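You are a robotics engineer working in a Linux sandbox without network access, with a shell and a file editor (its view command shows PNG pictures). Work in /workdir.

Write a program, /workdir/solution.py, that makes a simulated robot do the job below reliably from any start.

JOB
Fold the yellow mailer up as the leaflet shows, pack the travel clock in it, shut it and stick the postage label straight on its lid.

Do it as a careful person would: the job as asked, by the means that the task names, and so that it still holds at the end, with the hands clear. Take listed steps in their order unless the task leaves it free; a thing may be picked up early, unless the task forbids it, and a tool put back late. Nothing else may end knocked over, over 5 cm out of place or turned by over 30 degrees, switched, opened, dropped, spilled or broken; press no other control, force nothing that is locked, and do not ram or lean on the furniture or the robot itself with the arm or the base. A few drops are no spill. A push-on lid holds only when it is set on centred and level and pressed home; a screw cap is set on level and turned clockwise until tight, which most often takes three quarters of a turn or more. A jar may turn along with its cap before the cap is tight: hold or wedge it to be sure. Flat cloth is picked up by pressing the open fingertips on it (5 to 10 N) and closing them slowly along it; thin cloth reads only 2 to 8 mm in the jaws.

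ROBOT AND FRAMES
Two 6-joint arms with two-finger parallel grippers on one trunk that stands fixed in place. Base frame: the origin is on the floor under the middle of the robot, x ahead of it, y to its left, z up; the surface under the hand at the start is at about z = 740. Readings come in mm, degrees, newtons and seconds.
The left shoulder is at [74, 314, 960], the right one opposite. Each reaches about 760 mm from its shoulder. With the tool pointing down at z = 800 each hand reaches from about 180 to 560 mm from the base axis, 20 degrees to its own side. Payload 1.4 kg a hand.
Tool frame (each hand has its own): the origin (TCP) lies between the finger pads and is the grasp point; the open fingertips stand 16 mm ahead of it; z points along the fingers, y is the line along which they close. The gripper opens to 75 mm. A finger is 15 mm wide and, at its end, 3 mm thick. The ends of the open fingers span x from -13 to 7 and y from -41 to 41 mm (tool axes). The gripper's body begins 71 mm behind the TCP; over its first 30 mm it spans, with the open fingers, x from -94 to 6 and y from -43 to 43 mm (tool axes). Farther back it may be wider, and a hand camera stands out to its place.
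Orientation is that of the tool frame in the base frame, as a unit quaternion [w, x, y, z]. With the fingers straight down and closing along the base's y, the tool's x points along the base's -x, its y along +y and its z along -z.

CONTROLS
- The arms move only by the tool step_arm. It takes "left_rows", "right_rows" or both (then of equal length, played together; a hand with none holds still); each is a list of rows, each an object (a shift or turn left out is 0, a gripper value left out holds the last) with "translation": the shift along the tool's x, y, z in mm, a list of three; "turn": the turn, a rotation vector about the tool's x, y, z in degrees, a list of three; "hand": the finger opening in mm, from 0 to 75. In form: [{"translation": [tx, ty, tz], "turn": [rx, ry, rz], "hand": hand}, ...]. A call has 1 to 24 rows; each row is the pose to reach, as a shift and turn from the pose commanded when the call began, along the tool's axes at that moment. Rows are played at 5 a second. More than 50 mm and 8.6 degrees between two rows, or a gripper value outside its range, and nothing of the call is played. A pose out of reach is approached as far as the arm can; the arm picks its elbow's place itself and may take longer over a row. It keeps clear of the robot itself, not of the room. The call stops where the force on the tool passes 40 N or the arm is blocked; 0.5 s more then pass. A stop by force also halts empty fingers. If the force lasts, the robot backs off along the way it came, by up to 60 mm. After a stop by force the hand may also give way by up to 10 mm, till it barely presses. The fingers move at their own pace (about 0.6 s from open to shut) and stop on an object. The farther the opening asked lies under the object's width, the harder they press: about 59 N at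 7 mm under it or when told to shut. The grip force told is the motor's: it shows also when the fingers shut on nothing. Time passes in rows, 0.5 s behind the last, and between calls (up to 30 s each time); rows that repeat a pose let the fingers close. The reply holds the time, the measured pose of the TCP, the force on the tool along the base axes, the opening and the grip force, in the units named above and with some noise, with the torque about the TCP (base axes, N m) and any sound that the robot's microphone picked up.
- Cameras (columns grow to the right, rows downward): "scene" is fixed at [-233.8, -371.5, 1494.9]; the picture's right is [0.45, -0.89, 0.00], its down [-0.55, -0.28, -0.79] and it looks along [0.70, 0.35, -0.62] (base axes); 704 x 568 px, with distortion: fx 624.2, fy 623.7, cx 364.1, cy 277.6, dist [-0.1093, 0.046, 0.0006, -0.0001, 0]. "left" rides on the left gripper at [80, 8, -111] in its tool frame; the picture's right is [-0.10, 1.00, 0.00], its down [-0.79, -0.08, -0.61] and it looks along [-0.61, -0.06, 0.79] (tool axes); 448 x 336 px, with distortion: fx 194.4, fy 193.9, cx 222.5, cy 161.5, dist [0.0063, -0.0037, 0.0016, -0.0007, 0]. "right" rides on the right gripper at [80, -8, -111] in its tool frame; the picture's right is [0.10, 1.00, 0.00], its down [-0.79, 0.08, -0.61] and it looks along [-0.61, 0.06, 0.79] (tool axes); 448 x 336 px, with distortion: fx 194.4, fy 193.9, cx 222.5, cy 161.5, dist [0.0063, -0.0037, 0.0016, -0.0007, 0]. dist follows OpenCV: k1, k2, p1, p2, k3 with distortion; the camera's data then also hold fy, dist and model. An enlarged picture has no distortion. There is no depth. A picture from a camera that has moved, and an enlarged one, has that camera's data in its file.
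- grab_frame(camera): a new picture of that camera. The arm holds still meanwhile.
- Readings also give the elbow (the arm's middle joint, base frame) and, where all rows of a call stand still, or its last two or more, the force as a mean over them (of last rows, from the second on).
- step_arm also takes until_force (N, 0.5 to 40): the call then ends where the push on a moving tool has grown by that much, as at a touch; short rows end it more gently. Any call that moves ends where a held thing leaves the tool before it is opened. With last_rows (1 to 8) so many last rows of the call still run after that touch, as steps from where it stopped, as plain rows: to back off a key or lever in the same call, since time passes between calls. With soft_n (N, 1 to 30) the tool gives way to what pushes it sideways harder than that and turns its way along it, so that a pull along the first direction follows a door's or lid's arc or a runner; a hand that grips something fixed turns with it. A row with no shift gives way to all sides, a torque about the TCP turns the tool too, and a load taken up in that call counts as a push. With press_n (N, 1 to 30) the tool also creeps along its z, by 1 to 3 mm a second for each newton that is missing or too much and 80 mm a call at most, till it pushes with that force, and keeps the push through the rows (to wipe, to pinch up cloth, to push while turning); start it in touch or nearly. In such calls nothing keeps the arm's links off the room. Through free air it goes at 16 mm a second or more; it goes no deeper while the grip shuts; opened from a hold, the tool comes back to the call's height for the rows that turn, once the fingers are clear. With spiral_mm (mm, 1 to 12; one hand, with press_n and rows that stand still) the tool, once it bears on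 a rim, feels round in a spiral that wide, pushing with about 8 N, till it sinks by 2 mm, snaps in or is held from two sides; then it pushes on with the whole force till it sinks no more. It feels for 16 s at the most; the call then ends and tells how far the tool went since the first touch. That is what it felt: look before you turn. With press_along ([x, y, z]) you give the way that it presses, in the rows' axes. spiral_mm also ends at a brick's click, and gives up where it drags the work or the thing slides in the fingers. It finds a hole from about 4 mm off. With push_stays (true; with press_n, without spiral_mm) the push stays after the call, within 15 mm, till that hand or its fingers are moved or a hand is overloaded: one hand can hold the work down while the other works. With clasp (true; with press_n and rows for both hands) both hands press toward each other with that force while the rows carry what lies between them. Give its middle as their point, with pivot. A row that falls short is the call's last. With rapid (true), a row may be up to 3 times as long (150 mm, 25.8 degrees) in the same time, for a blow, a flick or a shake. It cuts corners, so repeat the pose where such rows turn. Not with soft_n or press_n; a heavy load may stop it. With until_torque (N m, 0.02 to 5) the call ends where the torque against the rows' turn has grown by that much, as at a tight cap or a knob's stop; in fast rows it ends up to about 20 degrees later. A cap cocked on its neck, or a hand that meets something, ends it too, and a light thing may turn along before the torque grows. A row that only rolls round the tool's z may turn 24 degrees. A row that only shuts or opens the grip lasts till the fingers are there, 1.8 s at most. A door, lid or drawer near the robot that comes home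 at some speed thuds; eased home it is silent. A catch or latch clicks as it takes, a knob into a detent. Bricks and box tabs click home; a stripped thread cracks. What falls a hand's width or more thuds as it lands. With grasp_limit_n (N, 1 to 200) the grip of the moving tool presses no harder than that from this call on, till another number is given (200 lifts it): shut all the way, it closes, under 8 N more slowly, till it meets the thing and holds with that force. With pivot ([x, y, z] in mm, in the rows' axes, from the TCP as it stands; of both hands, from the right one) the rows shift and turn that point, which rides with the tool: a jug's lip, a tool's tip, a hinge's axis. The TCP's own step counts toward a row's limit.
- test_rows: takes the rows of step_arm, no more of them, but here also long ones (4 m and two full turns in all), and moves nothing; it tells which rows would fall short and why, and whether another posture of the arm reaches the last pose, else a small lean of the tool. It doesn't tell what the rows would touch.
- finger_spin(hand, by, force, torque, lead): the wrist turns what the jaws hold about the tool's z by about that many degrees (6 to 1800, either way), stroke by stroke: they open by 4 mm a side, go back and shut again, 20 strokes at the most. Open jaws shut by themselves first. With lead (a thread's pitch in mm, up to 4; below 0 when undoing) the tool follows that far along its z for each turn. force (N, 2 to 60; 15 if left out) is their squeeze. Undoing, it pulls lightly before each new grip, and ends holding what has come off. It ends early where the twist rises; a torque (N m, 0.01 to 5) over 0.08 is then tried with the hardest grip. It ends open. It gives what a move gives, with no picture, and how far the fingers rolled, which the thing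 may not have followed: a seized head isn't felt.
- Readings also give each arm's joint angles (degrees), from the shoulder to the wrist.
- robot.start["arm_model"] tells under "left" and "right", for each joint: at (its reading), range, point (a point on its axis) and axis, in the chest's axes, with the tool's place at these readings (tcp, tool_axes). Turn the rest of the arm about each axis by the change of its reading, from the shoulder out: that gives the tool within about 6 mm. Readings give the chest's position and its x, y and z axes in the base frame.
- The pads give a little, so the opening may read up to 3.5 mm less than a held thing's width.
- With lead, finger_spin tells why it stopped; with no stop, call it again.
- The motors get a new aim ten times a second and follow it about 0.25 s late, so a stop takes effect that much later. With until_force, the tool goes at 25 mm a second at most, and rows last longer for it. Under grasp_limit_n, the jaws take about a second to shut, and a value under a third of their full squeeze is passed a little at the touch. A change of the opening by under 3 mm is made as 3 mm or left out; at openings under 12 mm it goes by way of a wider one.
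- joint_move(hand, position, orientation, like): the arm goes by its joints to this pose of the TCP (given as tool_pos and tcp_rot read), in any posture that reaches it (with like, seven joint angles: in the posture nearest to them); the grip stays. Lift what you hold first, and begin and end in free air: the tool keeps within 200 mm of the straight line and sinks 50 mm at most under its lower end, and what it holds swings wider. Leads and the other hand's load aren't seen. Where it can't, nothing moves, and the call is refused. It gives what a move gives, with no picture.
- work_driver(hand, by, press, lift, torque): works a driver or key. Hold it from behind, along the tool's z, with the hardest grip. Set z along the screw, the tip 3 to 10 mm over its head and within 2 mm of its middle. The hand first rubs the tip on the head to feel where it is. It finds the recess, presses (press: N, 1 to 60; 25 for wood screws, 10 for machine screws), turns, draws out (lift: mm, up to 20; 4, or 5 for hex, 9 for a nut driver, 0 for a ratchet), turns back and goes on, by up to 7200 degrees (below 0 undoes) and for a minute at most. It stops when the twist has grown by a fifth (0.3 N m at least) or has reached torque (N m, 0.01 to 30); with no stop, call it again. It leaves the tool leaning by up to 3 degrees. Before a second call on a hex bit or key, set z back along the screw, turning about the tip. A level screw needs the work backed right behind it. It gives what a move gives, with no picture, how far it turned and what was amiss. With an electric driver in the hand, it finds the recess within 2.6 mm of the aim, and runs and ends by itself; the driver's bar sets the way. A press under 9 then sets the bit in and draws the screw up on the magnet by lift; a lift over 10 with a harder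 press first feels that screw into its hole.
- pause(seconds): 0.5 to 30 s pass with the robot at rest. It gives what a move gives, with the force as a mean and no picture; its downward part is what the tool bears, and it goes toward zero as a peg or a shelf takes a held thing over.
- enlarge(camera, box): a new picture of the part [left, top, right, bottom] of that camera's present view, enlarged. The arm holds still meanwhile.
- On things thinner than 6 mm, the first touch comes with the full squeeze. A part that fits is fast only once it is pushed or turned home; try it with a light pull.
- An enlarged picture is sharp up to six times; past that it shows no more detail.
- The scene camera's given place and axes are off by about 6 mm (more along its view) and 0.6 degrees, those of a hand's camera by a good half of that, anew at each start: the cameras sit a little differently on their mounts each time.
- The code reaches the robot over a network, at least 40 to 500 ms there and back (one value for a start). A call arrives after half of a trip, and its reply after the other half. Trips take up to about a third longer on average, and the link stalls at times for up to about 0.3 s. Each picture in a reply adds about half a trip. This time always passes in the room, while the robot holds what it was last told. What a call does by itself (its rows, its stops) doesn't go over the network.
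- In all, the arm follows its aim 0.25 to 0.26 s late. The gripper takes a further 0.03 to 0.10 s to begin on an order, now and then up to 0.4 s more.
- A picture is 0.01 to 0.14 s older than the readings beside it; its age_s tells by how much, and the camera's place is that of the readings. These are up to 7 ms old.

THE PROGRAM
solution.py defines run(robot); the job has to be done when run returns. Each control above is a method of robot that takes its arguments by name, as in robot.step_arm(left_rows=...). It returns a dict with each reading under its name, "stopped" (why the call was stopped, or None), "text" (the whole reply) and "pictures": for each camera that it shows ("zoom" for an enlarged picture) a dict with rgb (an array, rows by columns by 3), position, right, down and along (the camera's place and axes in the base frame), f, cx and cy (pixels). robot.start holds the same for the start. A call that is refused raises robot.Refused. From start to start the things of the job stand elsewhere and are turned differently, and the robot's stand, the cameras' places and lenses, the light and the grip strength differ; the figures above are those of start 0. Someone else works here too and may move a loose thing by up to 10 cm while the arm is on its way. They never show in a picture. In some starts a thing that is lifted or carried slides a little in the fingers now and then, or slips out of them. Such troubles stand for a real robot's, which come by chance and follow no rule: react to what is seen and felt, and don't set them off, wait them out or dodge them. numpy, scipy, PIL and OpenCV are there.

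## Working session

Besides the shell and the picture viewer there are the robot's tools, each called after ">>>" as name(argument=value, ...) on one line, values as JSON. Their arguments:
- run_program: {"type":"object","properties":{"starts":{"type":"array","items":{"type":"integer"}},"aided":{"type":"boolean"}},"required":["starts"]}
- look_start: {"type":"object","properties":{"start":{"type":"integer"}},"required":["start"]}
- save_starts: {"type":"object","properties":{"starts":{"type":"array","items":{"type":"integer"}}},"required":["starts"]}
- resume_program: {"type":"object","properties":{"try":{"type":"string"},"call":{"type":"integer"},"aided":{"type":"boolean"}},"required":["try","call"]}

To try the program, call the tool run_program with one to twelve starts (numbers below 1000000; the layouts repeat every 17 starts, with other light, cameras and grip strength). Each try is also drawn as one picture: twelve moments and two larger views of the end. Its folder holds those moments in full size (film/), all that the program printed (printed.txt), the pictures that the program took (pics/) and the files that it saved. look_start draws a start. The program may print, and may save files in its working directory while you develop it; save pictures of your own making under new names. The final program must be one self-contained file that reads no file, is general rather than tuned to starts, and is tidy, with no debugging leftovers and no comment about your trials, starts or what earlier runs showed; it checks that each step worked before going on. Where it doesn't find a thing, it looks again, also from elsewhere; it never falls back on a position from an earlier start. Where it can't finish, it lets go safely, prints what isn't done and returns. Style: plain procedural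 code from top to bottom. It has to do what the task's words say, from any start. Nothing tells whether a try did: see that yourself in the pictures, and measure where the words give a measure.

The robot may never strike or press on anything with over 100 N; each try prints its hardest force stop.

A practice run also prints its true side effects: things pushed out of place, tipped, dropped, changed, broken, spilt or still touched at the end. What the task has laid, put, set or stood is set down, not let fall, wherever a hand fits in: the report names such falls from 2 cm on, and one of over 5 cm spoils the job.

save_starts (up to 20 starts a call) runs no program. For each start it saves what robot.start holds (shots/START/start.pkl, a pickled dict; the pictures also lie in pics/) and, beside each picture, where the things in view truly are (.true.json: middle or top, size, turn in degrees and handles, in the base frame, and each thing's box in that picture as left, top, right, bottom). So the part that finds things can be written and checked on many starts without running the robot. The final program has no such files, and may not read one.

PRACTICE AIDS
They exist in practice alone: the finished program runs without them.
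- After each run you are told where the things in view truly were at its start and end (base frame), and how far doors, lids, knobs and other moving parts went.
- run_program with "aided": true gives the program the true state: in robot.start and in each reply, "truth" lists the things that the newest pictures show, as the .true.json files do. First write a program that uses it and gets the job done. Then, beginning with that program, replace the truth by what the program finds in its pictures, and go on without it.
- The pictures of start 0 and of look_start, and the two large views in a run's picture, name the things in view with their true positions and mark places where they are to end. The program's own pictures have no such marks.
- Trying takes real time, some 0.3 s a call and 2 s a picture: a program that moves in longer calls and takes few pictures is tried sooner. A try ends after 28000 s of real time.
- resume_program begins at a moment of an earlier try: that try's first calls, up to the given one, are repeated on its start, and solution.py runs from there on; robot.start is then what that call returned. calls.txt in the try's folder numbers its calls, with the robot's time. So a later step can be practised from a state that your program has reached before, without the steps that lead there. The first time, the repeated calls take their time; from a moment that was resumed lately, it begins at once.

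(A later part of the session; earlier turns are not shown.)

```bash
cd /workdir && ./fin && diff solution.py final_v3.py && echo SAME; python3 dev/unused.py | head -3; wc solution.py; head -40 solution.py
```

```text
1931 lines; longest 144
SAME
unused top ['run'] dups []
['M', 'adrift', 'aim', 'angles', 'cal', 'caught', 'chest', 'clicks', 'cmd', 'edge', 'hand', 'lag', 'lags', 'locked', 'model', 'mount', 'place', 'push', 'q', 'reply', 'robot', 'way']
["# What is known at present: the arms' calibration, aims and last readings, the mailer's pose 'M' and its creases' 'angles'.", '# ---------------------------------------------------------------- geometry', '# ---------------------------------------------------------------- arms', '# The soft wrist joints trail the others, so they are commanded ahead by this share of a row.', "# An arm's calibration: joint offsets, base pose, camera mount, sag per N m, link stretch.", '# ---------------------------------------------------------------- cameras', '# ---------------------------------------------------------------- the mailer', "# The mailer's frame: origin under the middle of its floor, x to the right, y toward the lid.", '# ---------------------------------------------------------------- calibration', "# ---------------------------------------------------------------- following the mailer's shape", '# ---------------------------------------------------------------- folding', '# A crease springs back the less, the longer it is held.', '# ---------------------------------------------------------------- shutting', '# ---------------------------------------------------------------- the clock and the label', '# ---------------------------------------------------------------- the job']
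 1930 11978 87750 solution.py
"""Fold the yellow mailer, pack the travel clock in it, shut it and stick the postage label on its lid.

Both arms are first calibrated on the flat blank. After each step a model of the mailer is fitted to the hand cameras'
pictures, and a step that did not take is done again. Lengths are in mm, angles in degrees, forces in newtons.
"""
import re

import cv2
import numpy as np
from scipy.ndimage import map_coordinates
from scipy.optimize import least_squares
from scipy.spatial.transform import Rotation

SIDES = ('left', 'right')
SIGN = {'left': -1, 'right': 1}
OTHER = {'left': 'right', 'right': 'left'}
X, Y, Z = np.eye(3)
TABLE = 740.0
TIP = np.array([0.0, 0.0, 16.0])
# What is known at present: the arms' calibration, aims and last readings, the mailer's pose 'M' and its creases' 'angles'.
S = {}


class Failed(Exception):
    """A step of the job could not be done."""


class Halted(Failed):
    """An arm met something or could not go where it was sent."""


# ---------------------------------------------------------------- geometry

def unit(v):
    v = np.asarray(v, float)
    return v / np.linalg.norm(v)


def cosd(a):
    return np.cos(np.radians(a))
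```

>>> run_program(starts=[421,423,424,413,414,418,412,409,416,420,422,415])

```text
start 421: the program ran to its end; ended at 1051 s after 532 calls; force stops 0; side effects: none; picture: runs/105_start421/film.png
truly, at the start (base frame, mm): yellow mailer middle [302.0, 71.0, 741.0], turned -58.0 degrees; travel clock middle [356.0, 421.0, 752.0], turned -19.0 degrees; yellow mailer inside top [305.0, 73.0, 743.0], turned -58.0 degrees; postage label middle [390.0, -255.0, 815.0], turned -78.0 degrees; yellow mailer right front ear middle [295.0, -59.0, 741.0], turned to -0.0 degrees (shut 90.0, open 0.0); yellow mailer left back ear middle [309.0, 201.0, 741.0], turned to 0.0 degrees (shut 90.0, open 0.0); yellow mailer left lid wing middle [381.0, 230.0, 741.0], turned to 0.0 degrees (shut 90.0, open 0.0); yellow mailer front wall middle [238.0, 31.0, 741.0], turned to 0.0 degrees (shut 90.0, open 0.0); yellow mailer right outer wall middle [361.0, -25.0, 741.0], turned to -0.0 degrees (shut 90.0, open 0.0); yellow mailer left outer wall middle [243.0, 167.0, 741.0], turned to -0.0 degrees (shut 90.0, open 0.0); yellow mailer left wall top middle [228.0, 190.0, 741.0], turned to -0.0 degrees (shut 90.0, open 0.0); yellow mailer right wall top middle [376.0, -48.0, 741.0], turned to 0.0 degrees (shut 90.0, open 0.0); yellow mailer left inner wall middle [214.0, 212.0, 741.0], turned to -0.0 degrees (shut 90.0, open 0.0); yellow mailer right inner wall middle [390.0, -71.0, 741.0], turned to 0.0 degrees (shut 90.0, open 0.0); yellow mailer back wall middle [366.0, 111.0, 741.0], turned to -0.0 degrees (shut 90.0, open 0.0); yellow mailer lid middle [429.0, 150.0, 741.0], turned to -0.0 degrees (shut 90.0, open 0.0)
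truly, at the end (base frame, mm): yellow mailer middle [384.0, 69.0, 741.0], turned -91.0 degrees; yellow mailer inside top [388.0, 68.0, 743.0], turned -91.0 degrees; postage label middle [384.0, 49.0, 789.0], turned -91.0 degrees; label feeder middle [430.0, -246.0, 777.0], turned -78.0 degrees; yellow mailer left wall top middle [385.0, 154.0, 789.0], turned to 93.5 degrees (shut 90.0, open 0.0); yellow mailer left outer wall middle [385.0, 157.0, 766.0], turned to 89.4 degrees (shut 90.0, open 0.0); yellow mailer left lid wing middle [385.0, 146.0, 770.0], turned to 88.6 degrees (shut 90.0, open 0.0); yellow mailer left inner wall middle [385.0, 150.0, 766.0], turned to 85.7 degrees (shut 90.0, open 0.0); yellow mailer right wall top middle [382.0, -17.0, 789.0], turned to 93.9 degrees (shut 90.0, open 0.0); letter box door of flat 8 middle [242.0, -496.0, 1007.0], turned to 0.0 degrees (shut 0.0, open 88.0); letter flap of flat 8 middle [242.0, -496.0, 1040.0], turned to -0.0 degrees (shut 0.0, open 80.0); yellow mailer right outer wall middle [382.0, -20.0, 766.0], turned to 89.4 degrees (shut 90.0, open 0.0); yellow mailer right lid wing middle [383.0, -9.0, 770.0], turned to 88.6 degrees (shut 90.0, open 0.0); yellow mailer right inner wall middle [382.0, -13.0, 766.0], turned to 85.2 degrees (shut 90.0, open 0.0); yellow mailer right back ear middle [411.0, -17.0, 764.0], turned to 89.4 degrees (shut 90.0, open 0.0); letter box lock of flat 7 middle [412.0, -510.0, 990.0], turned to 0.0 degrees (shut 0.0, open 90.0)
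truly, parts that move: yellow mailer right front ear turns from 90 (shut) to 0 (open) degrees: -0 at the start, -1.9 to 144.5 on the way, 89.4 at the end; yellow mailer left back ear turns from 90 (shut) to 0 (open) degrees: 0 at the start, -6.6 to 133.2 on the way, 89.4 at the end; yellow mailer left lid wing turns from 90 (shut) to 0 (open) degrees: 0 at the start, -17.8 to 142.7 on the way, 88.6 at the end; yellow mailer front wall turns from 90 (shut) to 0 (open) degrees: 0 at the start, 0 to 135.3 on the way, 89.3 at the end; yellow mailer right outer wall turns from 90 (shut) to 0 (open) degrees: -0 at the start, -0 to 90.7 on the way, 89.4 at the end; yellow mailer left outer wall turns from 90 (shut) to 0 (open) degrees: -0 at the start, -0 to 92.1 on the way, 89.4 at the end; yellow mailer left wall top turns from 90 (shut) to 0 (open) degrees: -0 at the start, -0.1 to 95 on the way, 93.5 at the end; yellow mailer right wall top turns from 90 (shut) to 0 (open) degrees: 0 at the start, 0 to 98.8 on the way, 93.9 at the end
The mailer is folded, packed, shut and labelled.

start 423: the program ran to its end; ended at 1102 s after 540 calls; force stops 0; side effects: none; picture: runs/105_start423/film.png
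truly, at the start (base frame, mm): yellow mailer middle [339.0, 125.0, 741.0], turned -121.0 degrees; travel clock middle [338.0, 460.0, 752.0], turned 149.0 degrees; yellow mailer inside top [342.0, 123.0, 743.0], turned -121.0 degrees; postage label middle [422.0, -227.0, 815.0], turned -74.0 degrees; letter box door of flat 8 middle [242.0, -496.0, 1007.0], turned to 0.0 degrees (shut 0.0, open 88.0); letter flap of flat 8 middle [242.0, -496.0, 1040.0], turned to -0.0 degrees (shut 0.0, open 80.0); letter box lock of flat 7 middle [412.0, -510.0, 990.0], turned to 0.0 degrees (shut 0.0, open 90.0); yellow mailer left front ear middle [330.0, 255.0, 741.0], turned to -0.0 degrees (shut 90.0, open 0.0); letter box door of flat 7 middle [512.0, -496.0, 1007.0], turned to 0.0 degrees (shut 0.0, open 88.0); yellow mailer left wall top middle [410.0, 245.0, 741.0], turned to -0.0 degrees (shut 90.0, open 0.0); yellow mailer left outer wall middle [396.0, 222.0, 741.0], turned to -0.0 degrees (shut 90.0, open 0.0); yellow mailer left inner wall middle [424.0, 268.0, 741.0], turned to 0.0 degrees (shut 90.0, open 0.0); letter flap of flat 7 middle [512.0, -496.0, 1040.0], turned to -0.0 degrees (shut 0.0, open 80.0); yellow mailer front wall middle [274.0, 163.0, 741.0], turned to 0.0 degrees (shut 90.0, open 0.0); yellow mailer left back ear middle [457.0, 179.0, 741.0], turned to 0.0 degrees (shut 90.0, open 0.0); label feeder middle [462.0, -216.0, 777.0], turned -74.0 degrees
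truly, at the end (base frame, mm): yellow mailer middle [384.0, 67.0, 741.0], turned -88.0 degrees; yellow mailer inside top [388.0, 67.0, 743.0], turned -88.0 degrees; postage label middle [385.0, 47.0, 789.0], turned -88.0 degrees; label feeder middle [462.0, -216.0, 777.0], turned -74.0 degrees; yellow mailer left wall top middle [381.0, 152.0, 789.0], turned to 93.5 degrees (shut 90.0, open 0.0); yellow mailer left outer wall middle [380.0, 155.0, 766.0], turned to 89.4 degrees (shut 90.0, open 0.0); yellow mailer left lid wing middle [381.0, 144.0, 770.0], turned to 88.6 degrees (shut 90.0, open 0.0); yellow mailer left inner wall middle [381.0, 148.0, 766.0], turned to 85.6 degrees (shut 90.0, open 0.0); letter box door of flat 8 middle [242.0, -496.0, 1007.0], turned to 0.0 degrees (shut 0.0, open 88.0); yellow mailer right wall top middle [387.0, -18.0, 789.0], turned to 94.9 degrees (shut 90.0, open 0.0); letter flap of flat 8 middle [242.0, -496.0, 1040.0], turned to -0.0 degrees (shut 0.0, open 80.0); yellow mailer right outer wall middle [387.0, -22.0, 766.0], turned to 89.4 degrees (shut 90.0, open 0.0); yellow mailer right lid wing middle [387.0, -11.0, 770.0], turned to 88.6 degrees (shut 90.0, open 0.0); yellow mailer right inner wall middle [387.0, -15.0, 766.0], turned to 84.3 degrees (shut 90.0, open 0.0); yellow mailer right back ear middle [416.0, -17.0, 764.0], turned to 89.4 degrees (shut 90.0, open 0.0); letter box door of flat 6 middle [242.0, -496.0, 1132.0], turned to 0.0 degrees (shut 0.0, open 88.0)
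truly, parts that move: letter box door of flat 8 turns from 0 (shut) to 88 (open) degrees: 0 at the start, 0 to 0 on the way, 0 at the end; letter flap of flat 8 turns from 0 (shut) to 80 (open) degrees: -0 at the start, -0 to -0 on the way, -0 at the end; letter box lock of flat 7 turns from 0 (shut) to 90 (open) degrees: 0 at the start, 0 to 0 on the way, 0 at the end; yellow mailer left front ear turns from 90 (shut) to 0 (open) degrees: -0 at the start, -1.4 to 146 on the way, 89.4 at the end; letter box door of flat 7 turns from 0 (shut) to 88 (open) degrees: 0 at the start, 0 to 0 on the way, 0 at the end; yellow mailer left wall top turns from 90 (shut) to 0 (open) degrees: -0 at the start, -0.1 to 95.1 on the way, 93.5 at the end; yellow mailer left outer wall turns from 90 (shut) to 0 (open) degrees: -0 at the start, -0 to 92.3 on the way, 89.4 at the end; yellow mailer left inner wall turns from 90 (shut) to 0 (open) degrees: 0 at the start, 0 to 120.1 on the way, 85.6 at the end
The mailer is folded, packed, shut and labelled.

start 424: the program ran to its end; ended at 1222 s after 495 calls; force stops 0; side effects: none; picture: runs/105_start424/film.png
truly, at the start (base frame, mm): yellow mailer middle [342.0, 1.0, 741.0], turned -77.0 degrees; travel clock middle [382.0, 288.0, 752.0], turned -53.0 degrees; yellow mailer inside top [346.0, 2.0, 743.0], turned -77.0 degrees; postage label middle [431.0, -357.0, 815.0], turned -65.0 degrees; yellow mailer right inner wall middle [380.0, -161.0, 741.0], turned to 0.0 degrees (shut 90.0, open 0.0); yellow mailer right wall top middle [374.0, -135.0, 741.0], turned to 0.0 degrees (shut 90.0, open 0.0); yellow mailer right front ear middle [295.0, -120.0, 741.0], turned to -0.0 degrees (shut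 90.0, open 0.0); yellow mailer right outer wall middle [368.0, -108.0, 741.0], turned to -0.0 degrees (shut 90.0, open 0.0); label feeder middle [469.0, -340.0, 777.0], turned -65.0 degrees; yellow mailer right back ear middle [439.0, -86.0, 741.0], turned to 0.0 degrees (shut 90.0, open 0.0); yellow mailer front wall middle [269.0, -16.0, 741.0], turned to 0.0 degrees (shut 90.0, open 0.0); yellow mailer right lid wing middle [510.0, -55.0, 741.0], turned to 0.0 degrees (shut 90.0, open 0.0); yellow mailer back wall middle [416.0, 19.0, 741.0], turned to -0.0 degrees (shut 90.0, open 0.0); yellow mailer lid middle [488.0, 36.0, 741.0], turned to -0.0 degrees (shut 90.0, open 0.0); yellow mailer left front ear middle [245.0, 88.0, 741.0], turned to -0.0 degrees (shut 90.0, open 0.0); yellow mailer left outer wall middle [316.0, 111.0, 741.0], turned to -0.0 degrees (shut 90.0, open 0.0)
truly, at the end (base frame, mm): yellow mailer middle [390.0, 36.0, 741.0], turned -91.0 degrees; yellow mailer inside top [394.0, 36.0, 743.0], turned -91.0 degrees; postage label middle [391.0, 12.0, 789.0], turned -92.0 degrees; yellow mailer right wall top middle [388.0, -49.0, 789.0], turned to 94.8 degrees (shut 90.0, open 0.0); yellow mailer right outer wall middle [388.0, -52.0, 766.0], turned to 89.4 degrees (shut 90.0, open 0.0); yellow mailer left wall top middle [392.0, 121.0, 789.0], turned to 93.5 degrees (shut 90.0, open 0.0); yellow mailer right lid wing middle [389.0, -41.0, 770.0], turned to 88.6 degrees (shut 90.0, open 0.0); label feeder middle [469.0, -340.0, 777.0], turned -65.0 degrees; yellow mailer right inner wall middle [389.0, -45.0, 766.0], turned to 84.3 degrees (shut 90.0, open 0.0); yellow mailer right back ear middle [417.0, -49.0, 764.0], turned to 89.4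 degrees (shut 90.0, open 0.0); yellow mailer left outer wall middle [392.0, 125.0, 766.0], turned to 89.4 degrees (shut 90.0, open 0.0); yellow mailer left lid wing middle [392.0, 114.0, 770.0], turned to 88.6 degrees (shut 90.0, open 0.0); yellow mailer left inner wall middle [392.0, 118.0, 766.0], turned to 85.6 degrees (shut 90.0, open 0.0); yellow mailer lid middle [391.0, 36.0, 787.0], turned to 91.5 degrees (shut 90.0, open 0.0); yellow mailer front wall middle [339.0, 37.0, 765.0], turned to 89.3 degrees (shut 90.0, open 0.0); yellow mailer tuck flap middle [342.0, 37.0, 764.0], turned to 88.0 degrees (shut 90.0, open 0.0)
truly, parts that move: yellow mailer right inner wall turns from 90 (shut) to 0 (open) degrees: 0 at the start, 0 to 107.3 on the way, 84.3 at the end; yellow mailer right wall top turns from 90 (shut) to 0 (open) degrees: 0 at the start, 0 to 98.9 on the way, 94.8 at the end; yellow mailer right front ear turns from 90 (shut) to 0 (open) degrees: -0 at the start, -1.7 to 139.6 on the way, 89.4 at the end; yellow mailer right outer wall turns from 90 (shut) to 0 (open) degrees: -0 at the start, -0 to 90.6 on the way, 89.4 at the end; yellow mailer right back ear turns from 90 (shut) to 0 (open) degrees: 0 at the start, -6.8 to 132.7 on the way, 89.4 at the end; yellow mailer front wall turns from 90 (shut) to 0 (open) degrees: 0 at the start, 0 to 135.1 on the way, 89.3 at the end; yellow mailer right lid wing turns from 90 (shut) to 0 (open) degrees: 0 at the start, -2.1 to 142.5 on the way, 88.6 at the end; yellow mailer back wall turns from 90 (shut) to 0 (open) degrees: -0 at the start, -0 to 91.6 on the way, 91.2 at the end
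The mailer is folded, packed, shut and labelled.

start 413: the program ran to its end; ended at 1048 s after 519 calls; force stops 0; side effects: none; picture: runs/105_start413/film.png
truly, at the start (base frame, mm): yellow mailer middle [317.0, 93.0, 741.0], turned -110.0 degrees; travel clock middle [331.0, 342.0, 752.0], turned 95.0 degrees; yellow mailer inside top [321.0, 91.0, 743.0], turned -110.0 degrees; postage label middle [385.0, -232.0, 815.0], turned -67.0 degrees; yellow mailer right wall top middle [270.0, -39.0, 741.0], turned to 0.0 degrees (shut 90.0, open 0.0); yellow mailer right inner wall middle [262.0, -64.0, 741.0], turned to 0.0 degrees (shut 90.0, open 0.0); yellow mailer right outer wall middle [280.0, -13.0, 741.0], turned to -0.0 degrees (shut 90.0, open 0.0); yellow mailer right front ear middle [212.0, 17.0, 741.0], turned to -0.0 degrees (shut 90.0, open 0.0); yellow mailer right back ear middle [351.0, -33.0, 741.0], turned to 0.0 degrees (shut 90.0, open 0.0); yellow mailer left front ear middle [283.0, 218.0, 741.0], turned to -0.0 degrees (shut 90.0, open 0.0); yellow mailer left wall top middle [364.0, 224.0, 741.0], turned to -0.0 degrees (shut 90.0, open 0.0); yellow mailer left inner wall middle [373.0, 249.0, 741.0], turned to 0.0 degrees (shut 90.0, open 0.0); yellow mailer left outer wall middle [355.0, 199.0, 741.0], turned to -0.0 degrees (shut 90.0, open 0.0); yellow mailer right lid wing middle [428.0, -46.0, 741.0], turned to 0.0 degrees (shut 90.0, open 0.0); yellow mailer front wall middle [246.0, 118.0, 741.0], turned to 0.0 degrees (shut 90.0, open 0.0); yellow mailer back wall middle [389.0, 67.0, 741.0], turned to -0.0 degrees (shut 90.0, open 0.0)
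truly, at the end (base frame, mm): yellow mailer middle [382.0, 72.0, 741.0], turned -89.0 degrees; yellow mailer inside top [386.0, 72.0, 743.0], turned -89.0 degrees; postage label middle [382.0, 50.0, 789.0], turned -89.0 degrees; label feeder middle [423.0, -216.0, 777.0], turned -67.0 degrees; yellow mailer left wall top middle [380.0, 157.0, 789.0], turned to 93.3 degrees (shut 90.0, open 0.0); yellow mailer left outer wall middle [380.0, 161.0, 766.0], turned to 89.4 degrees (shut 90.0, open 0.0); yellow mailer left lid wing middle [381.0, 150.0, 770.0], turned to 88.6 degrees (shut 90.0, open 0.0); yellow mailer left inner wall middle [380.0, 154.0, 766.0], turned to 85.8 degrees (shut 90.0, open 0.0); yellow mailer right wall top middle [383.0, -13.0, 789.0], turned to 94.8 degrees (shut 90.0, open 0.0); yellow mailer right outer wall middle [383.0, -16.0, 766.0], turned to 89.4 degrees (shut 90.0, open 0.0); yellow mailer right lid wing middle [383.0, -5.0, 770.0], turned to 88.6 degrees (shut 90.0, open 0.0); yellow mailer right inner wall middle [383.0, -9.0, 766.0], turned to 84.3 degrees (shut 90.0, open 0.0); yellow mailer lid middle [382.0, 72.0, 787.0], turned to 91.4 degrees (shut 90.0, open 0.0); yellow mailer right back ear middle [412.0, -12.0, 764.0], turned to 89.4 degrees (shut 90.0, open 0.0); yellow mailer front wall middle [330.0, 71.0, 765.0], turned to 89.3 degrees (shut 90.0, open 0.0); yellow mailer tuck flap middle [333.0, 71.0, 764.0], turned to 88.0 degrees (shut 90.0, open 0.0)
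truly, parts that move: yellow mailer right wall top turns from 90 (shut) to 0 (open) degrees: 0 at the start, 0 to 98.4 on the way, 94.8 at the end; yellow mailer right inner wall turns from 90 (shut) to 0 (open) degrees: 0 at the start, 0 to 108.2 on the way, 84.3 at the end; yellow mailer right outer wall turns from 90 (shut) to 0 (open) degrees: -0 at the start, -0 to 90.7 on the way, 89.4 at the end; yellow mailer right front ear turns from 90 (shut) to 0 (open) degrees: -0 at the start, -1.8 to 141.3 on the way, 89.4 at the end; yellow mailer right back ear turns from 90 (shut) to 0 (open) degrees: 0 at the start, -6.7 to 133.8 on the way, 89.4 at the end; yellow mailer left front ear turns from 90 (shut) to 0 (open) degrees: -0 at the start, -1.8 to 152 on the way, 89.4 at the end; yellow mailer left wall top turns from 90 (shut) to 0 (open) degrees: -0 at the start, -0.1 to 94.7 on the way, 93.3 at the end; yellow mailer left inner wall turns from 90 (shut) to 0 (open) degrees: 0 at the start, 0 to 122.2 on the way, 85.8 at the end
The mailer is folded, packed, shut and labelled.

start 414: the program ran to its end; ended at 1090 s after 511 calls; force stops 0; side effects: none; picture: runs/105_start414/film.png
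truly, at the start (base frame, mm): yellow mailer middle [282.0, 45.0, 741.0], turned -92.0 degrees; travel clock middle [341.0, 452.0, 752.0], turned 136.0 degrees; yellow mailer inside top [286.0, 45.0, 743.0], turned -92.0 degrees; postage label middle [366.0, -165.0, 815.0], turned -124.0 degrees; letter box door of flat 8 middle [192.0, -496.0, 1007.0], turned to 0.0 degrees (shut 0.0, open 88.0); letter flap of flat 8 middle [192.0, -496.0, 1040.0], turned to -0.0 degrees (shut 0.0, open 80.0); letter box door of flat 7 middle [462.0, -496.0, 1007.0], turned to 0.0 degrees (shut 0.0, open 88.0); letter box lock of flat 5 middle [362.0, -510.0, 1115.0], turned to 0.0 degrees (shut 0.0, open 90.0); letter flap of flat 7 middle [462.0, -496.0, 1040.0], turned to -0.0 degrees (shut 0.0, open 80.0); yellow mailer left inner wall middle [289.0, 212.0, 741.0], turned to 0.0 degrees (shut 90.0, open 0.0); yellow mailer left wall top middle [288.0, 185.0, 741.0], turned to -0.0 degrees (shut 90.0, open 0.0); letter box door of flat 6 middle [192.0, -496.0, 1132.0], turned to 0.0 degrees (shut 0.0, open 88.0); yellow mailer left outer wall middle [287.0, 158.0, 741.0], turned to -0.0 degrees (shut 90.0, open 0.0); letter box lock of flat 8 middle [92.0, -510.0, 990.0], turned to 0.0 degrees (shut 0.0, open 90.0); yellow mailer left back ear middle [360.0, 149.0, 741.0], turned to 0.0 degrees (shut 90.0, open 0.0); yellow mailer left front ear middle [212.0, 155.0, 741.0], turned to -0.0 degrees (shut 90.0, open 0.0)
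truly, at the end (base frame, mm): yellow mailer middle [370.0, 92.0, 741.0], turned -88.0 degrees; yellow mailer inside top [374.0, 92.0, 743.0], turned -88.0 degrees; postage label middle [370.0, 72.0, 789.0], turned -88.0 degrees; label feeder middle [401.0, -188.0, 777.0], turned -124.0 degrees; yellow mailer left wall top middle [367.0, 177.0, 790.0], turned to 87.5 degrees (shut 90.0, open 0.0); yellow mailer left outer wall middle [367.0, 180.0, 766.0], turned to 89.4 degrees (shut 90.0, open 0.0); yellow mailer left lid wing middle [368.0, 169.0, 770.0], turned to 88.6 degrees (shut 90.0, open 0.0); yellow mailer left inner wall middle [367.0, 173.0, 767.0], turned to 91.6 degrees (shut 90.0, open 0.0); letter box door of flat 8 middle [192.0, -496.0, 1007.0], turned to 0.0 degrees (shut 0.0, open 88.0); letter box lock of flat 7 middle [362.0, -510.0, 990.0], turned to 0.0 degrees (shut 0.0, open 90.0); letter flap of flat 8 middle [192.0, -496.0, 1040.0], turned to -0.0 degrees (shut 0.0, open 80.0); yellow mailer right wall top middle [374.0, 7.0, 789.0], turned to 92.0 degrees (shut 90.0, open 0.0); yellow mailer lid middle [371.0, 92.0, 787.0], turned to 91.2 degrees (shut 90.0, open 0.0); yellow mailer front wall middle [319.0, 90.0, 765.0], turned to 89.4 degrees (shut 90.0, open 0.0); yellow mailer tuck flap middle [322.0, 90.0, 765.0], turned to 88.3 degrees (shut 90.0, open 0.0); yellow mailer right outer wall middle [374.0, 3.0, 766.0], turned to 89.4 degrees (shut 90.0, open 0.0)
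truly, parts that move: letter box door of flat 8 turns from 0 (shut) to 88 (open) degrees: 0 at the start, 0 to 0 on the way, 0 at the end; letter flap of flat 8 turns from 0 (shut) to 80 (open) degrees: -0 at the start, -0 to -0 on the way, -0 at the end; letter box door of flat 7 turns from 0 (shut) to 88 (open) degrees: 0 at the start, 0 to 0 on the way, 0 at the end; letter box lock of flat 5 turns from 0 (shut) to 90 (open) degrees: 0 at the start, 0 to 0 on the way, 0 at the end; letter flap of flat 7 turns from 0 (shut) to 80 (open) degrees: -0 at the start, -0 to -0 on the way, -0 at the end; yellow mailer left inner wall turns from 90 (shut) to 0 (open) degrees: 0 at the start, 0 to 122 on the way, 91.6 at the end; yellow mailer left wall top turns from 90 (shut) to 0 (open) degrees: -0 at the start, -0.1 to 89 on the way, 87.5 at the end; letter box door of flat 6 turns from 0 (shut) to 88 (open) degrees: 0 at the start, 0 to 0 on the way, 0 at the end
The mailer is folded, packed, shut and labelled.

start 418: the program ran to its end; ended at 1114 s after 515 calls; force stops 0; side effects: none; picture: runs/105_start418/film.png
truly, at the start (base frame, mm): yellow mailer middle [270.0, 215.0, 741.0], turned -96.0 degrees; travel clock middle [319.0, 456.0, 752.0], turned 26.0 degrees; yellow mailer inside top [274.0, 215.0, 743.0], turned -96.0 degrees; postage label middle [411.0, -120.0, 815.0], turned -87.0 degrees; letter box lock of flat 7 middle [362.0, -460.0, 990.0], turned to 0.0 degrees (shut 0.0, open 90.0); letter box door of flat 8 middle [192.0, -446.0, 1007.0], turned to 0.0 degrees (shut 0.0, open 88.0); letter box door of flat 7 middle [462.0, -446.0, 1007.0], turned to 0.0 degrees (shut 0.0, open 88.0); letter flap of flat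 7 middle [462.0, -446.0, 1040.0], turned to -0.0 degrees (shut 0.0, open 80.0); yellow mailer left front ear middle [208.0, 329.0, 741.0], turned to -0.0 degrees (shut 90.0, open 0.0); yellow mailer left outer wall middle [282.0, 327.0, 741.0], turned to -0.0 degrees (shut 90.0, open 0.0); yellow mailer left wall top middle [285.0, 354.0, 741.0], turned to -0.0 degrees (shut 90.0, open 0.0); yellow mailer left inner wall middle [288.0, 381.0, 741.0], turned to 0.0 degrees (shut 90.0, open 0.0); yellow mailer front wall middle [195.0, 223.0, 741.0], turned to 0.0 degrees (shut 90.0, open 0.0); yellow mailer left back ear middle [355.0, 314.0, 741.0], turned to 0.0 degrees (shut 90.0, open 0.0); yellow mailer back wall middle [345.0, 207.0, 741.0], turned to -0.0 degrees (shut 90.0, open 0.0); label feeder middle [452.0, -118.0, 777.0], turned -87.0 degrees
truly, at the end (base frame, mm): yellow mailer middle [381.0, 88.0, 741.0], turned -89.0 degrees; yellow mailer inside top [385.0, 88.0, 743.0], turned -89.0 degrees; postage label middle [382.0, 68.0, 789.0], turned -89.0 degrees; yellow mailer left wall top middle [379.0, 173.0, 789.0], turned to 92.8 degrees (shut 90.0, open 0.0); letter box door of flat 8 middle [192.0, -446.0, 1007.0], turned to 0.0 degrees (shut 0.0, open 88.0); letter flap of flat 8 middle [192.0, -446.0, 1040.0], turned to -0.0 degrees (shut 0.0, open 80.0); yellow mailer left outer wall middle [379.0, 176.0, 766.0], turned to 89.4 degrees (shut 90.0, open 0.0); yellow mailer left lid wing middle [380.0, 165.0, 770.0], turned to 88.6 degrees (shut 90.0, open 0.0); yellow mailer left inner wall middle [380.0, 169.0, 766.0], turned to 86.3 degrees (shut 90.0, open 0.0); letter box door of flat 7 middle [462.0, -446.0, 1007.0], turned to 0.0 degrees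 (shut 0.0, open 88.0); label feeder middle [452.0, -118.0, 777.0], turned -87.0 degrees; letter flap of flat 7 middle [462.0, -446.0, 1040.0], turned to -0.0 degrees (shut 0.0, open 80.0); letter box door of flat 6 middle [192.0, -446.0, 1132.0], turned to 0.0 degrees (shut 0.0, open 88.0); yellow mailer right wall top middle [382.0, 2.0, 789.0], turned to 94.8 degrees (shut 90.0, open 0.0); letter box door of flat 5 middle [462.0, -446.0, 1132.0], turned to 0.0 degrees (shut 0.0, open 88.0); yellow mailer lid middle [381.0, 88.0, 787.0], turned to 91.5 degrees (shut 90.0, open 0.0)
truly, parts that move: letter box lock of flat 7 turns from 0 (shut) to 90 (open) degrees: 0 at the start, 0 to 0 on the way, 0 at the end; letter box door of flat 8 turns from 0 (shut) to 88 (open) degrees: 0 at the start, 0 to 0 on the way, 0 at the end; letter box door of flat 7 turns from 0 (shut) to 88 (open) degrees: 0 at the start, 0 to 0 on the way, 0 at the end; letter flap of flat 7 turns from 0 (shut) to 80 (open) degrees: -0 at the start, -0 to -0 on the way, -0 at the end; yellow mailer left front ear turns from 90 (shut) to 0 (open) degrees: -0 at the start, -1 to 148 on the way, 89.4 at the end; yellow mailer left outer wall turns from 90 (shut) to 0 (open) degrees: -0 at the start, -0 to 92.4 on the way, 89.4 at the end; yellow mailer left wall top turns from 90 (shut) to 0 (open) degrees: -0 at the start, -0.1 to 94 on the way, 92.8 at the end; yellow mailer left inner wall turns from 90 (shut) to 0 (open) degrees: 0 at the start, 0 to 122.4 on the way, 86.3 at the end
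The mailer is folded, packed, shut and labelled.

start 412: the program ran to its end; ended at 1303 s after 549 calls; force stops 0; side effects: none; picture: runs/105_start412/film.png
truly, at the start (base frame, mm): yellow mailer middle [437.0, 10.0, 741.0], turned -120.0 degrees; travel clock middle [442.0, 261.0, 752.0], turned 127.0 degrees; yellow mailer inside top [440.0, 8.0, 743.0], turned -120.0 degrees; postage label middle [559.0, -329.0, 815.0], turned -101.0 degrees; yellow mailer left front ear middle [426.0, 140.0, 741.0], turned to -0.0 degrees (shut 90.0, open 0.0); yellow mailer front wall middle [372.0, 48.0, 741.0], turned to 0.0 degrees (shut 90.0, open 0.0); yellow mailer right inner wall middle [354.0, -134.0, 741.0], turned to 0.0 degrees (shut 90.0, open 0.0); yellow mailer right wall top middle [367.0, -111.0, 741.0], turned to 0.0 degrees (shut 90.0, open 0.0); yellow mailer right outer wall middle [381.0, -87.0, 741.0], turned to -0.0 degrees (shut 90.0, open 0.0); yellow mailer right front ear middle [319.0, -46.0, 741.0], turned to -0.0 degrees (shut 90.0, open 0.0); yellow mailer left outer wall middle [493.0, 108.0, 741.0], turned to -0.0 degrees (shut 90.0, open 0.0); yellow mailer left wall top middle [506.0, 132.0, 741.0], turned to -0.0 degrees (shut 90.0, open 0.0); yellow mailer left inner wall middle [519.0, 155.0, 741.0], turned to 0.0 degrees (shut 90.0, open 0.0); yellow mailer right back ear middle [448.0, -119.0, 741.0], turned to 0.0 degrees (shut 90.0, open 0.0); yellow mailer left back ear middle [554.0, 66.0, 741.0], turned to 0.0 degrees (shut 90.0, open 0.0); yellow mailer right lid wing middle [521.0, -146.0, 741.0], turned to 0.0 degrees (shut 90.0, open 0.0)
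truly, at the end (base frame, mm): yellow mailer middle [383.0, 20.0, 741.0], turned -89.0 degrees; yellow mailer inside top [387.0, 20.0, 743.0], turned -89.0 degrees; postage label middle [384.0, -3.0, 789.0], turned -90.0 degrees; yellow mailer right wall top middle [384.0, -66.0, 789.0], turned to 94.8 degrees (shut 90.0, open 0.0); yellow mailer right outer wall middle [384.0, -69.0, 766.0], turned to 89.4 degrees (shut 90.0, open 0.0); yellow mailer right lid wing middle [384.0, -58.0, 770.0], turned to 88.6 degrees (shut 90.0, open 0.0); yellow mailer right inner wall middle [384.0, -62.0, 766.0], turned to 84.3 degrees (shut 90.0, open 0.0); yellow mailer right back ear middle [413.0, -65.0, 764.0], turned to 89.4 degrees (shut 90.0, open 0.0); yellow mailer left wall top middle [381.0, 105.0, 790.0], turned to 90.6 degrees (shut 90.0, open 0.0); yellow mailer left outer wall middle [381.0, 108.0, 766.0], turned to 89.4 degrees (shut 90.0, open 0.0); yellow mailer left inner wall middle [382.0, 101.0, 766.0], turned to 88.6 degrees (shut 90.0, open 0.0); yellow mailer left lid wing middle [382.0, 97.0, 770.0], turned to 88.6 degrees (shut 90.0, open 0.0); yellow mailer lid middle [383.0, 20.0, 787.0], turned to 91.4 degrees (shut 90.0, open 0.0); yellow mailer front wall middle [331.0, 19.0, 765.0], turned to 89.3 degrees (shut 90.0, open 0.0); yellow mailer tuck flap middle [334.0, 19.0, 764.0], turned to 88.0 degrees (shut 90.0, open 0.0); yellow mailer back wall middle [434.0, 20.0, 766.0], turned to 91.2 degrees (shut 90.0, open 0.0)
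truly, parts that move: yellow mailer left front ear turns from 90 (shut) to 0 (open) degrees: -0 at the start, -2.7 to 143.6 on the way, 89.4 at the end; yellow mailer front wall turns from 90 (shut) to 0 (open) degrees: 0 at the start, 0 to 135.8 on the way, 89.3 at the end; yellow mailer right inner wall turns from 90 (shut) to 0 (open) degrees: 0 at the start, 0 to 103.9 on the way, 84.3 at the end; yellow mailer right wall top turns from 90 (shut) to 0 (open) degrees: 0 at the start, 0 to 98.6 on the way, 94.8 at the end; yellow mailer right outer wall turns from 90 (shut) to 0 (open) degrees: -0 at the start, -0 to 90.6 on the way, 89.4 at the end; yellow mailer right front ear turns from 90 (shut) to 0 (open) degrees: -0 at the start, -2.7 to 140.6 on the way, 89.4 at the end; yellow mailer left outer wall turns from 90 (shut) to 0 (open) degrees: -0 at the start, -0 to 92.7 on the way, 89.4 at the end; yellow mailer left wall top turns from 90 (shut) to 0 (open) degrees: -0 at the start, -0.1 to 94.1 on the way, 90.6 at the end
The mailer is folded, packed, shut and labelled.

start 409: the program ran to its end; ended at 1093 s after 505 calls; force stops 0; side effects: none; picture: runs/105_start409/film.png
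truly, at the start (base frame, mm): yellow mailer middle [463.0, -58.0, 741.0], turned -99.0 degrees; travel clock middle [441.0, 301.0, 752.0], turned 20.0 degrees; yellow mailer inside top [467.0, -59.0, 743.0], turned -99.0 degrees; postage label middle [548.0, -281.0, 815.0], turned -116.0 degrees; yellow mailer right front ear middle [372.0, -152.0, 741.0], turned to -0.0 degrees (shut 90.0, open 0.0); yellow mailer front wall middle [388.0, -46.0, 741.0], turned to 0.0 degrees (shut 90.0, open 0.0); yellow mailer right outer wall middle [444.0, -169.0, 741.0], turned to -0.0 degrees (shut 90.0, open 0.0); yellow mailer right wall top middle [440.0, -196.0, 741.0], turned to 0.0 degrees (shut 90.0, open 0.0); yellow mailer right inner wall middle [435.0, -222.0, 741.0], turned to 0.0 degrees (shut 90.0, open 0.0); yellow mailer left front ear middle [407.0, 60.0, 741.0], turned to -0.0 degrees (shut 90.0, open 0.0); yellow mailer left inner wall middle [490.0, 106.0, 741.0], turned to 0.0 degrees (shut 90.0, open 0.0); yellow mailer left wall top middle [485.0, 80.0, 741.0], turned to -0.0 degrees (shut 90.0, open 0.0); yellow mailer right back ear middle [518.0, -176.0, 741.0], turned to 0.0 degrees (shut 90.0, open 0.0); yellow mailer left outer wall middle [481.0, 53.0, 741.0], turned to -0.0 degrees (shut 90.0, open 0.0); yellow mailer back wall middle [537.0, -71.0, 741.0], turned to -0.0 degrees (shut 90.0, open 0.0); yellow mailer left back ear middle [553.0, 35.0, 741.0], turned to 0.0 degrees (shut 90.0, open 0.0)
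truly, at the end (base frame, mm): yellow mailer middle [383.0, 49.0, 741.0], turned -87.0 degrees; yellow mailer inside top [387.0, 49.0, 743.0], turned -87.0 degrees; postage label middle [385.0, 28.0, 789.0], turned -87.0 degrees; yellow mailer right wall top middle [388.0, -36.0, 789.0], turned to 92.7 degrees (shut 90.0, open 0.0); yellow mailer left wall top middle [378.0, 134.0, 789.0], turned to 93.6 degrees (shut 90.0, open 0.0); yellow mailer right outer wall middle [388.0, -39.0, 766.0], turned to 89.4 degrees (shut 90.0, open 0.0); yellow mailer right lid wing middle [388.0, -28.0, 770.0], turned to 88.6 degrees (shut 90.0, open 0.0); yellow mailer right inner wall middle [388.0, -32.0, 766.0], turned to 86.5 degrees (shut 90.0, open 0.0); yellow mailer left outer wall middle [378.0, 138.0, 766.0], turned to 89.4 degrees (shut 90.0, open 0.0); yellow mailer left lid wing middle [379.0, 127.0, 770.0], turned to 88.6 degrees (shut 90.0, open 0.0); yellow mailer left inner wall middle [378.0, 131.0, 766.0], turned to 85.6 degrees (shut 90.0, open 0.0); yellow mailer right back ear middle [417.0, -34.0, 764.0], turned to 89.4 degrees (shut 90.0, open 0.0); yellow mailer lid middle [383.0, 49.0, 787.0], turned to 91.5 degrees (shut 90.0, open 0.0); yellow mailer front wall middle [331.0, 46.0, 765.0], turned to 89.4 degrees (shut 90.0, open 0.0); yellow mailer tuck flap middle [334.0, 46.0, 764.0], turned to 87.9 degrees (shut 90.0, open 0.0); label feeder middle [585.0, -299.0, 777.0], turned -116.0 degrees
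truly, parts that move: yellow mailer right front ear turns from 90 (shut) to 0 (open) degrees: -0 at the start, -1.4 to 141.1 on the way, 89.4 at the end; yellow mailer front wall turns from 90 (shut) to 0 (open) degrees: 0 at the start, 0 to 134.9 on the way, 89.4 at the end; yellow mailer right outer wall turns from 90 (shut) to 0 (open) degrees: -0 at the start, -0 to 90.5 on the way, 89.4 at the end; yellow mailer right wall top turns from 90 (shut) to 0 (open) degrees: 0 at the start, 0 to 98.9 on the way, 92.7 at the end; yellow mailer right inner wall turns from 90 (shut) to 0 (open) degrees: 0 at the start, 0 to 108.7 on the way, 86.5 at the end; yellow mailer left front ear turns from 90 (shut) to 0 (open) degrees: -0 at the start, -1.4 to 141.7 on the way, 89.4 at the end; yellow mailer left inner wall turns from 90 (shut) to 0 (open) degrees: 0 at the start, 0 to 122.4 on the way, 85.6 at the end; yellow mailer left wall top turns from 90 (shut) to 0 (open) degrees: -0 at the start, -0.1 to 95.1 on the way, 93.6 at the end
The mailer is folded, packed, shut and labelled.

start 416: the program ran to its end; ended at 1058 s after 499 calls; force stops 0; side effects: none; picture: runs/105_start416/film.png
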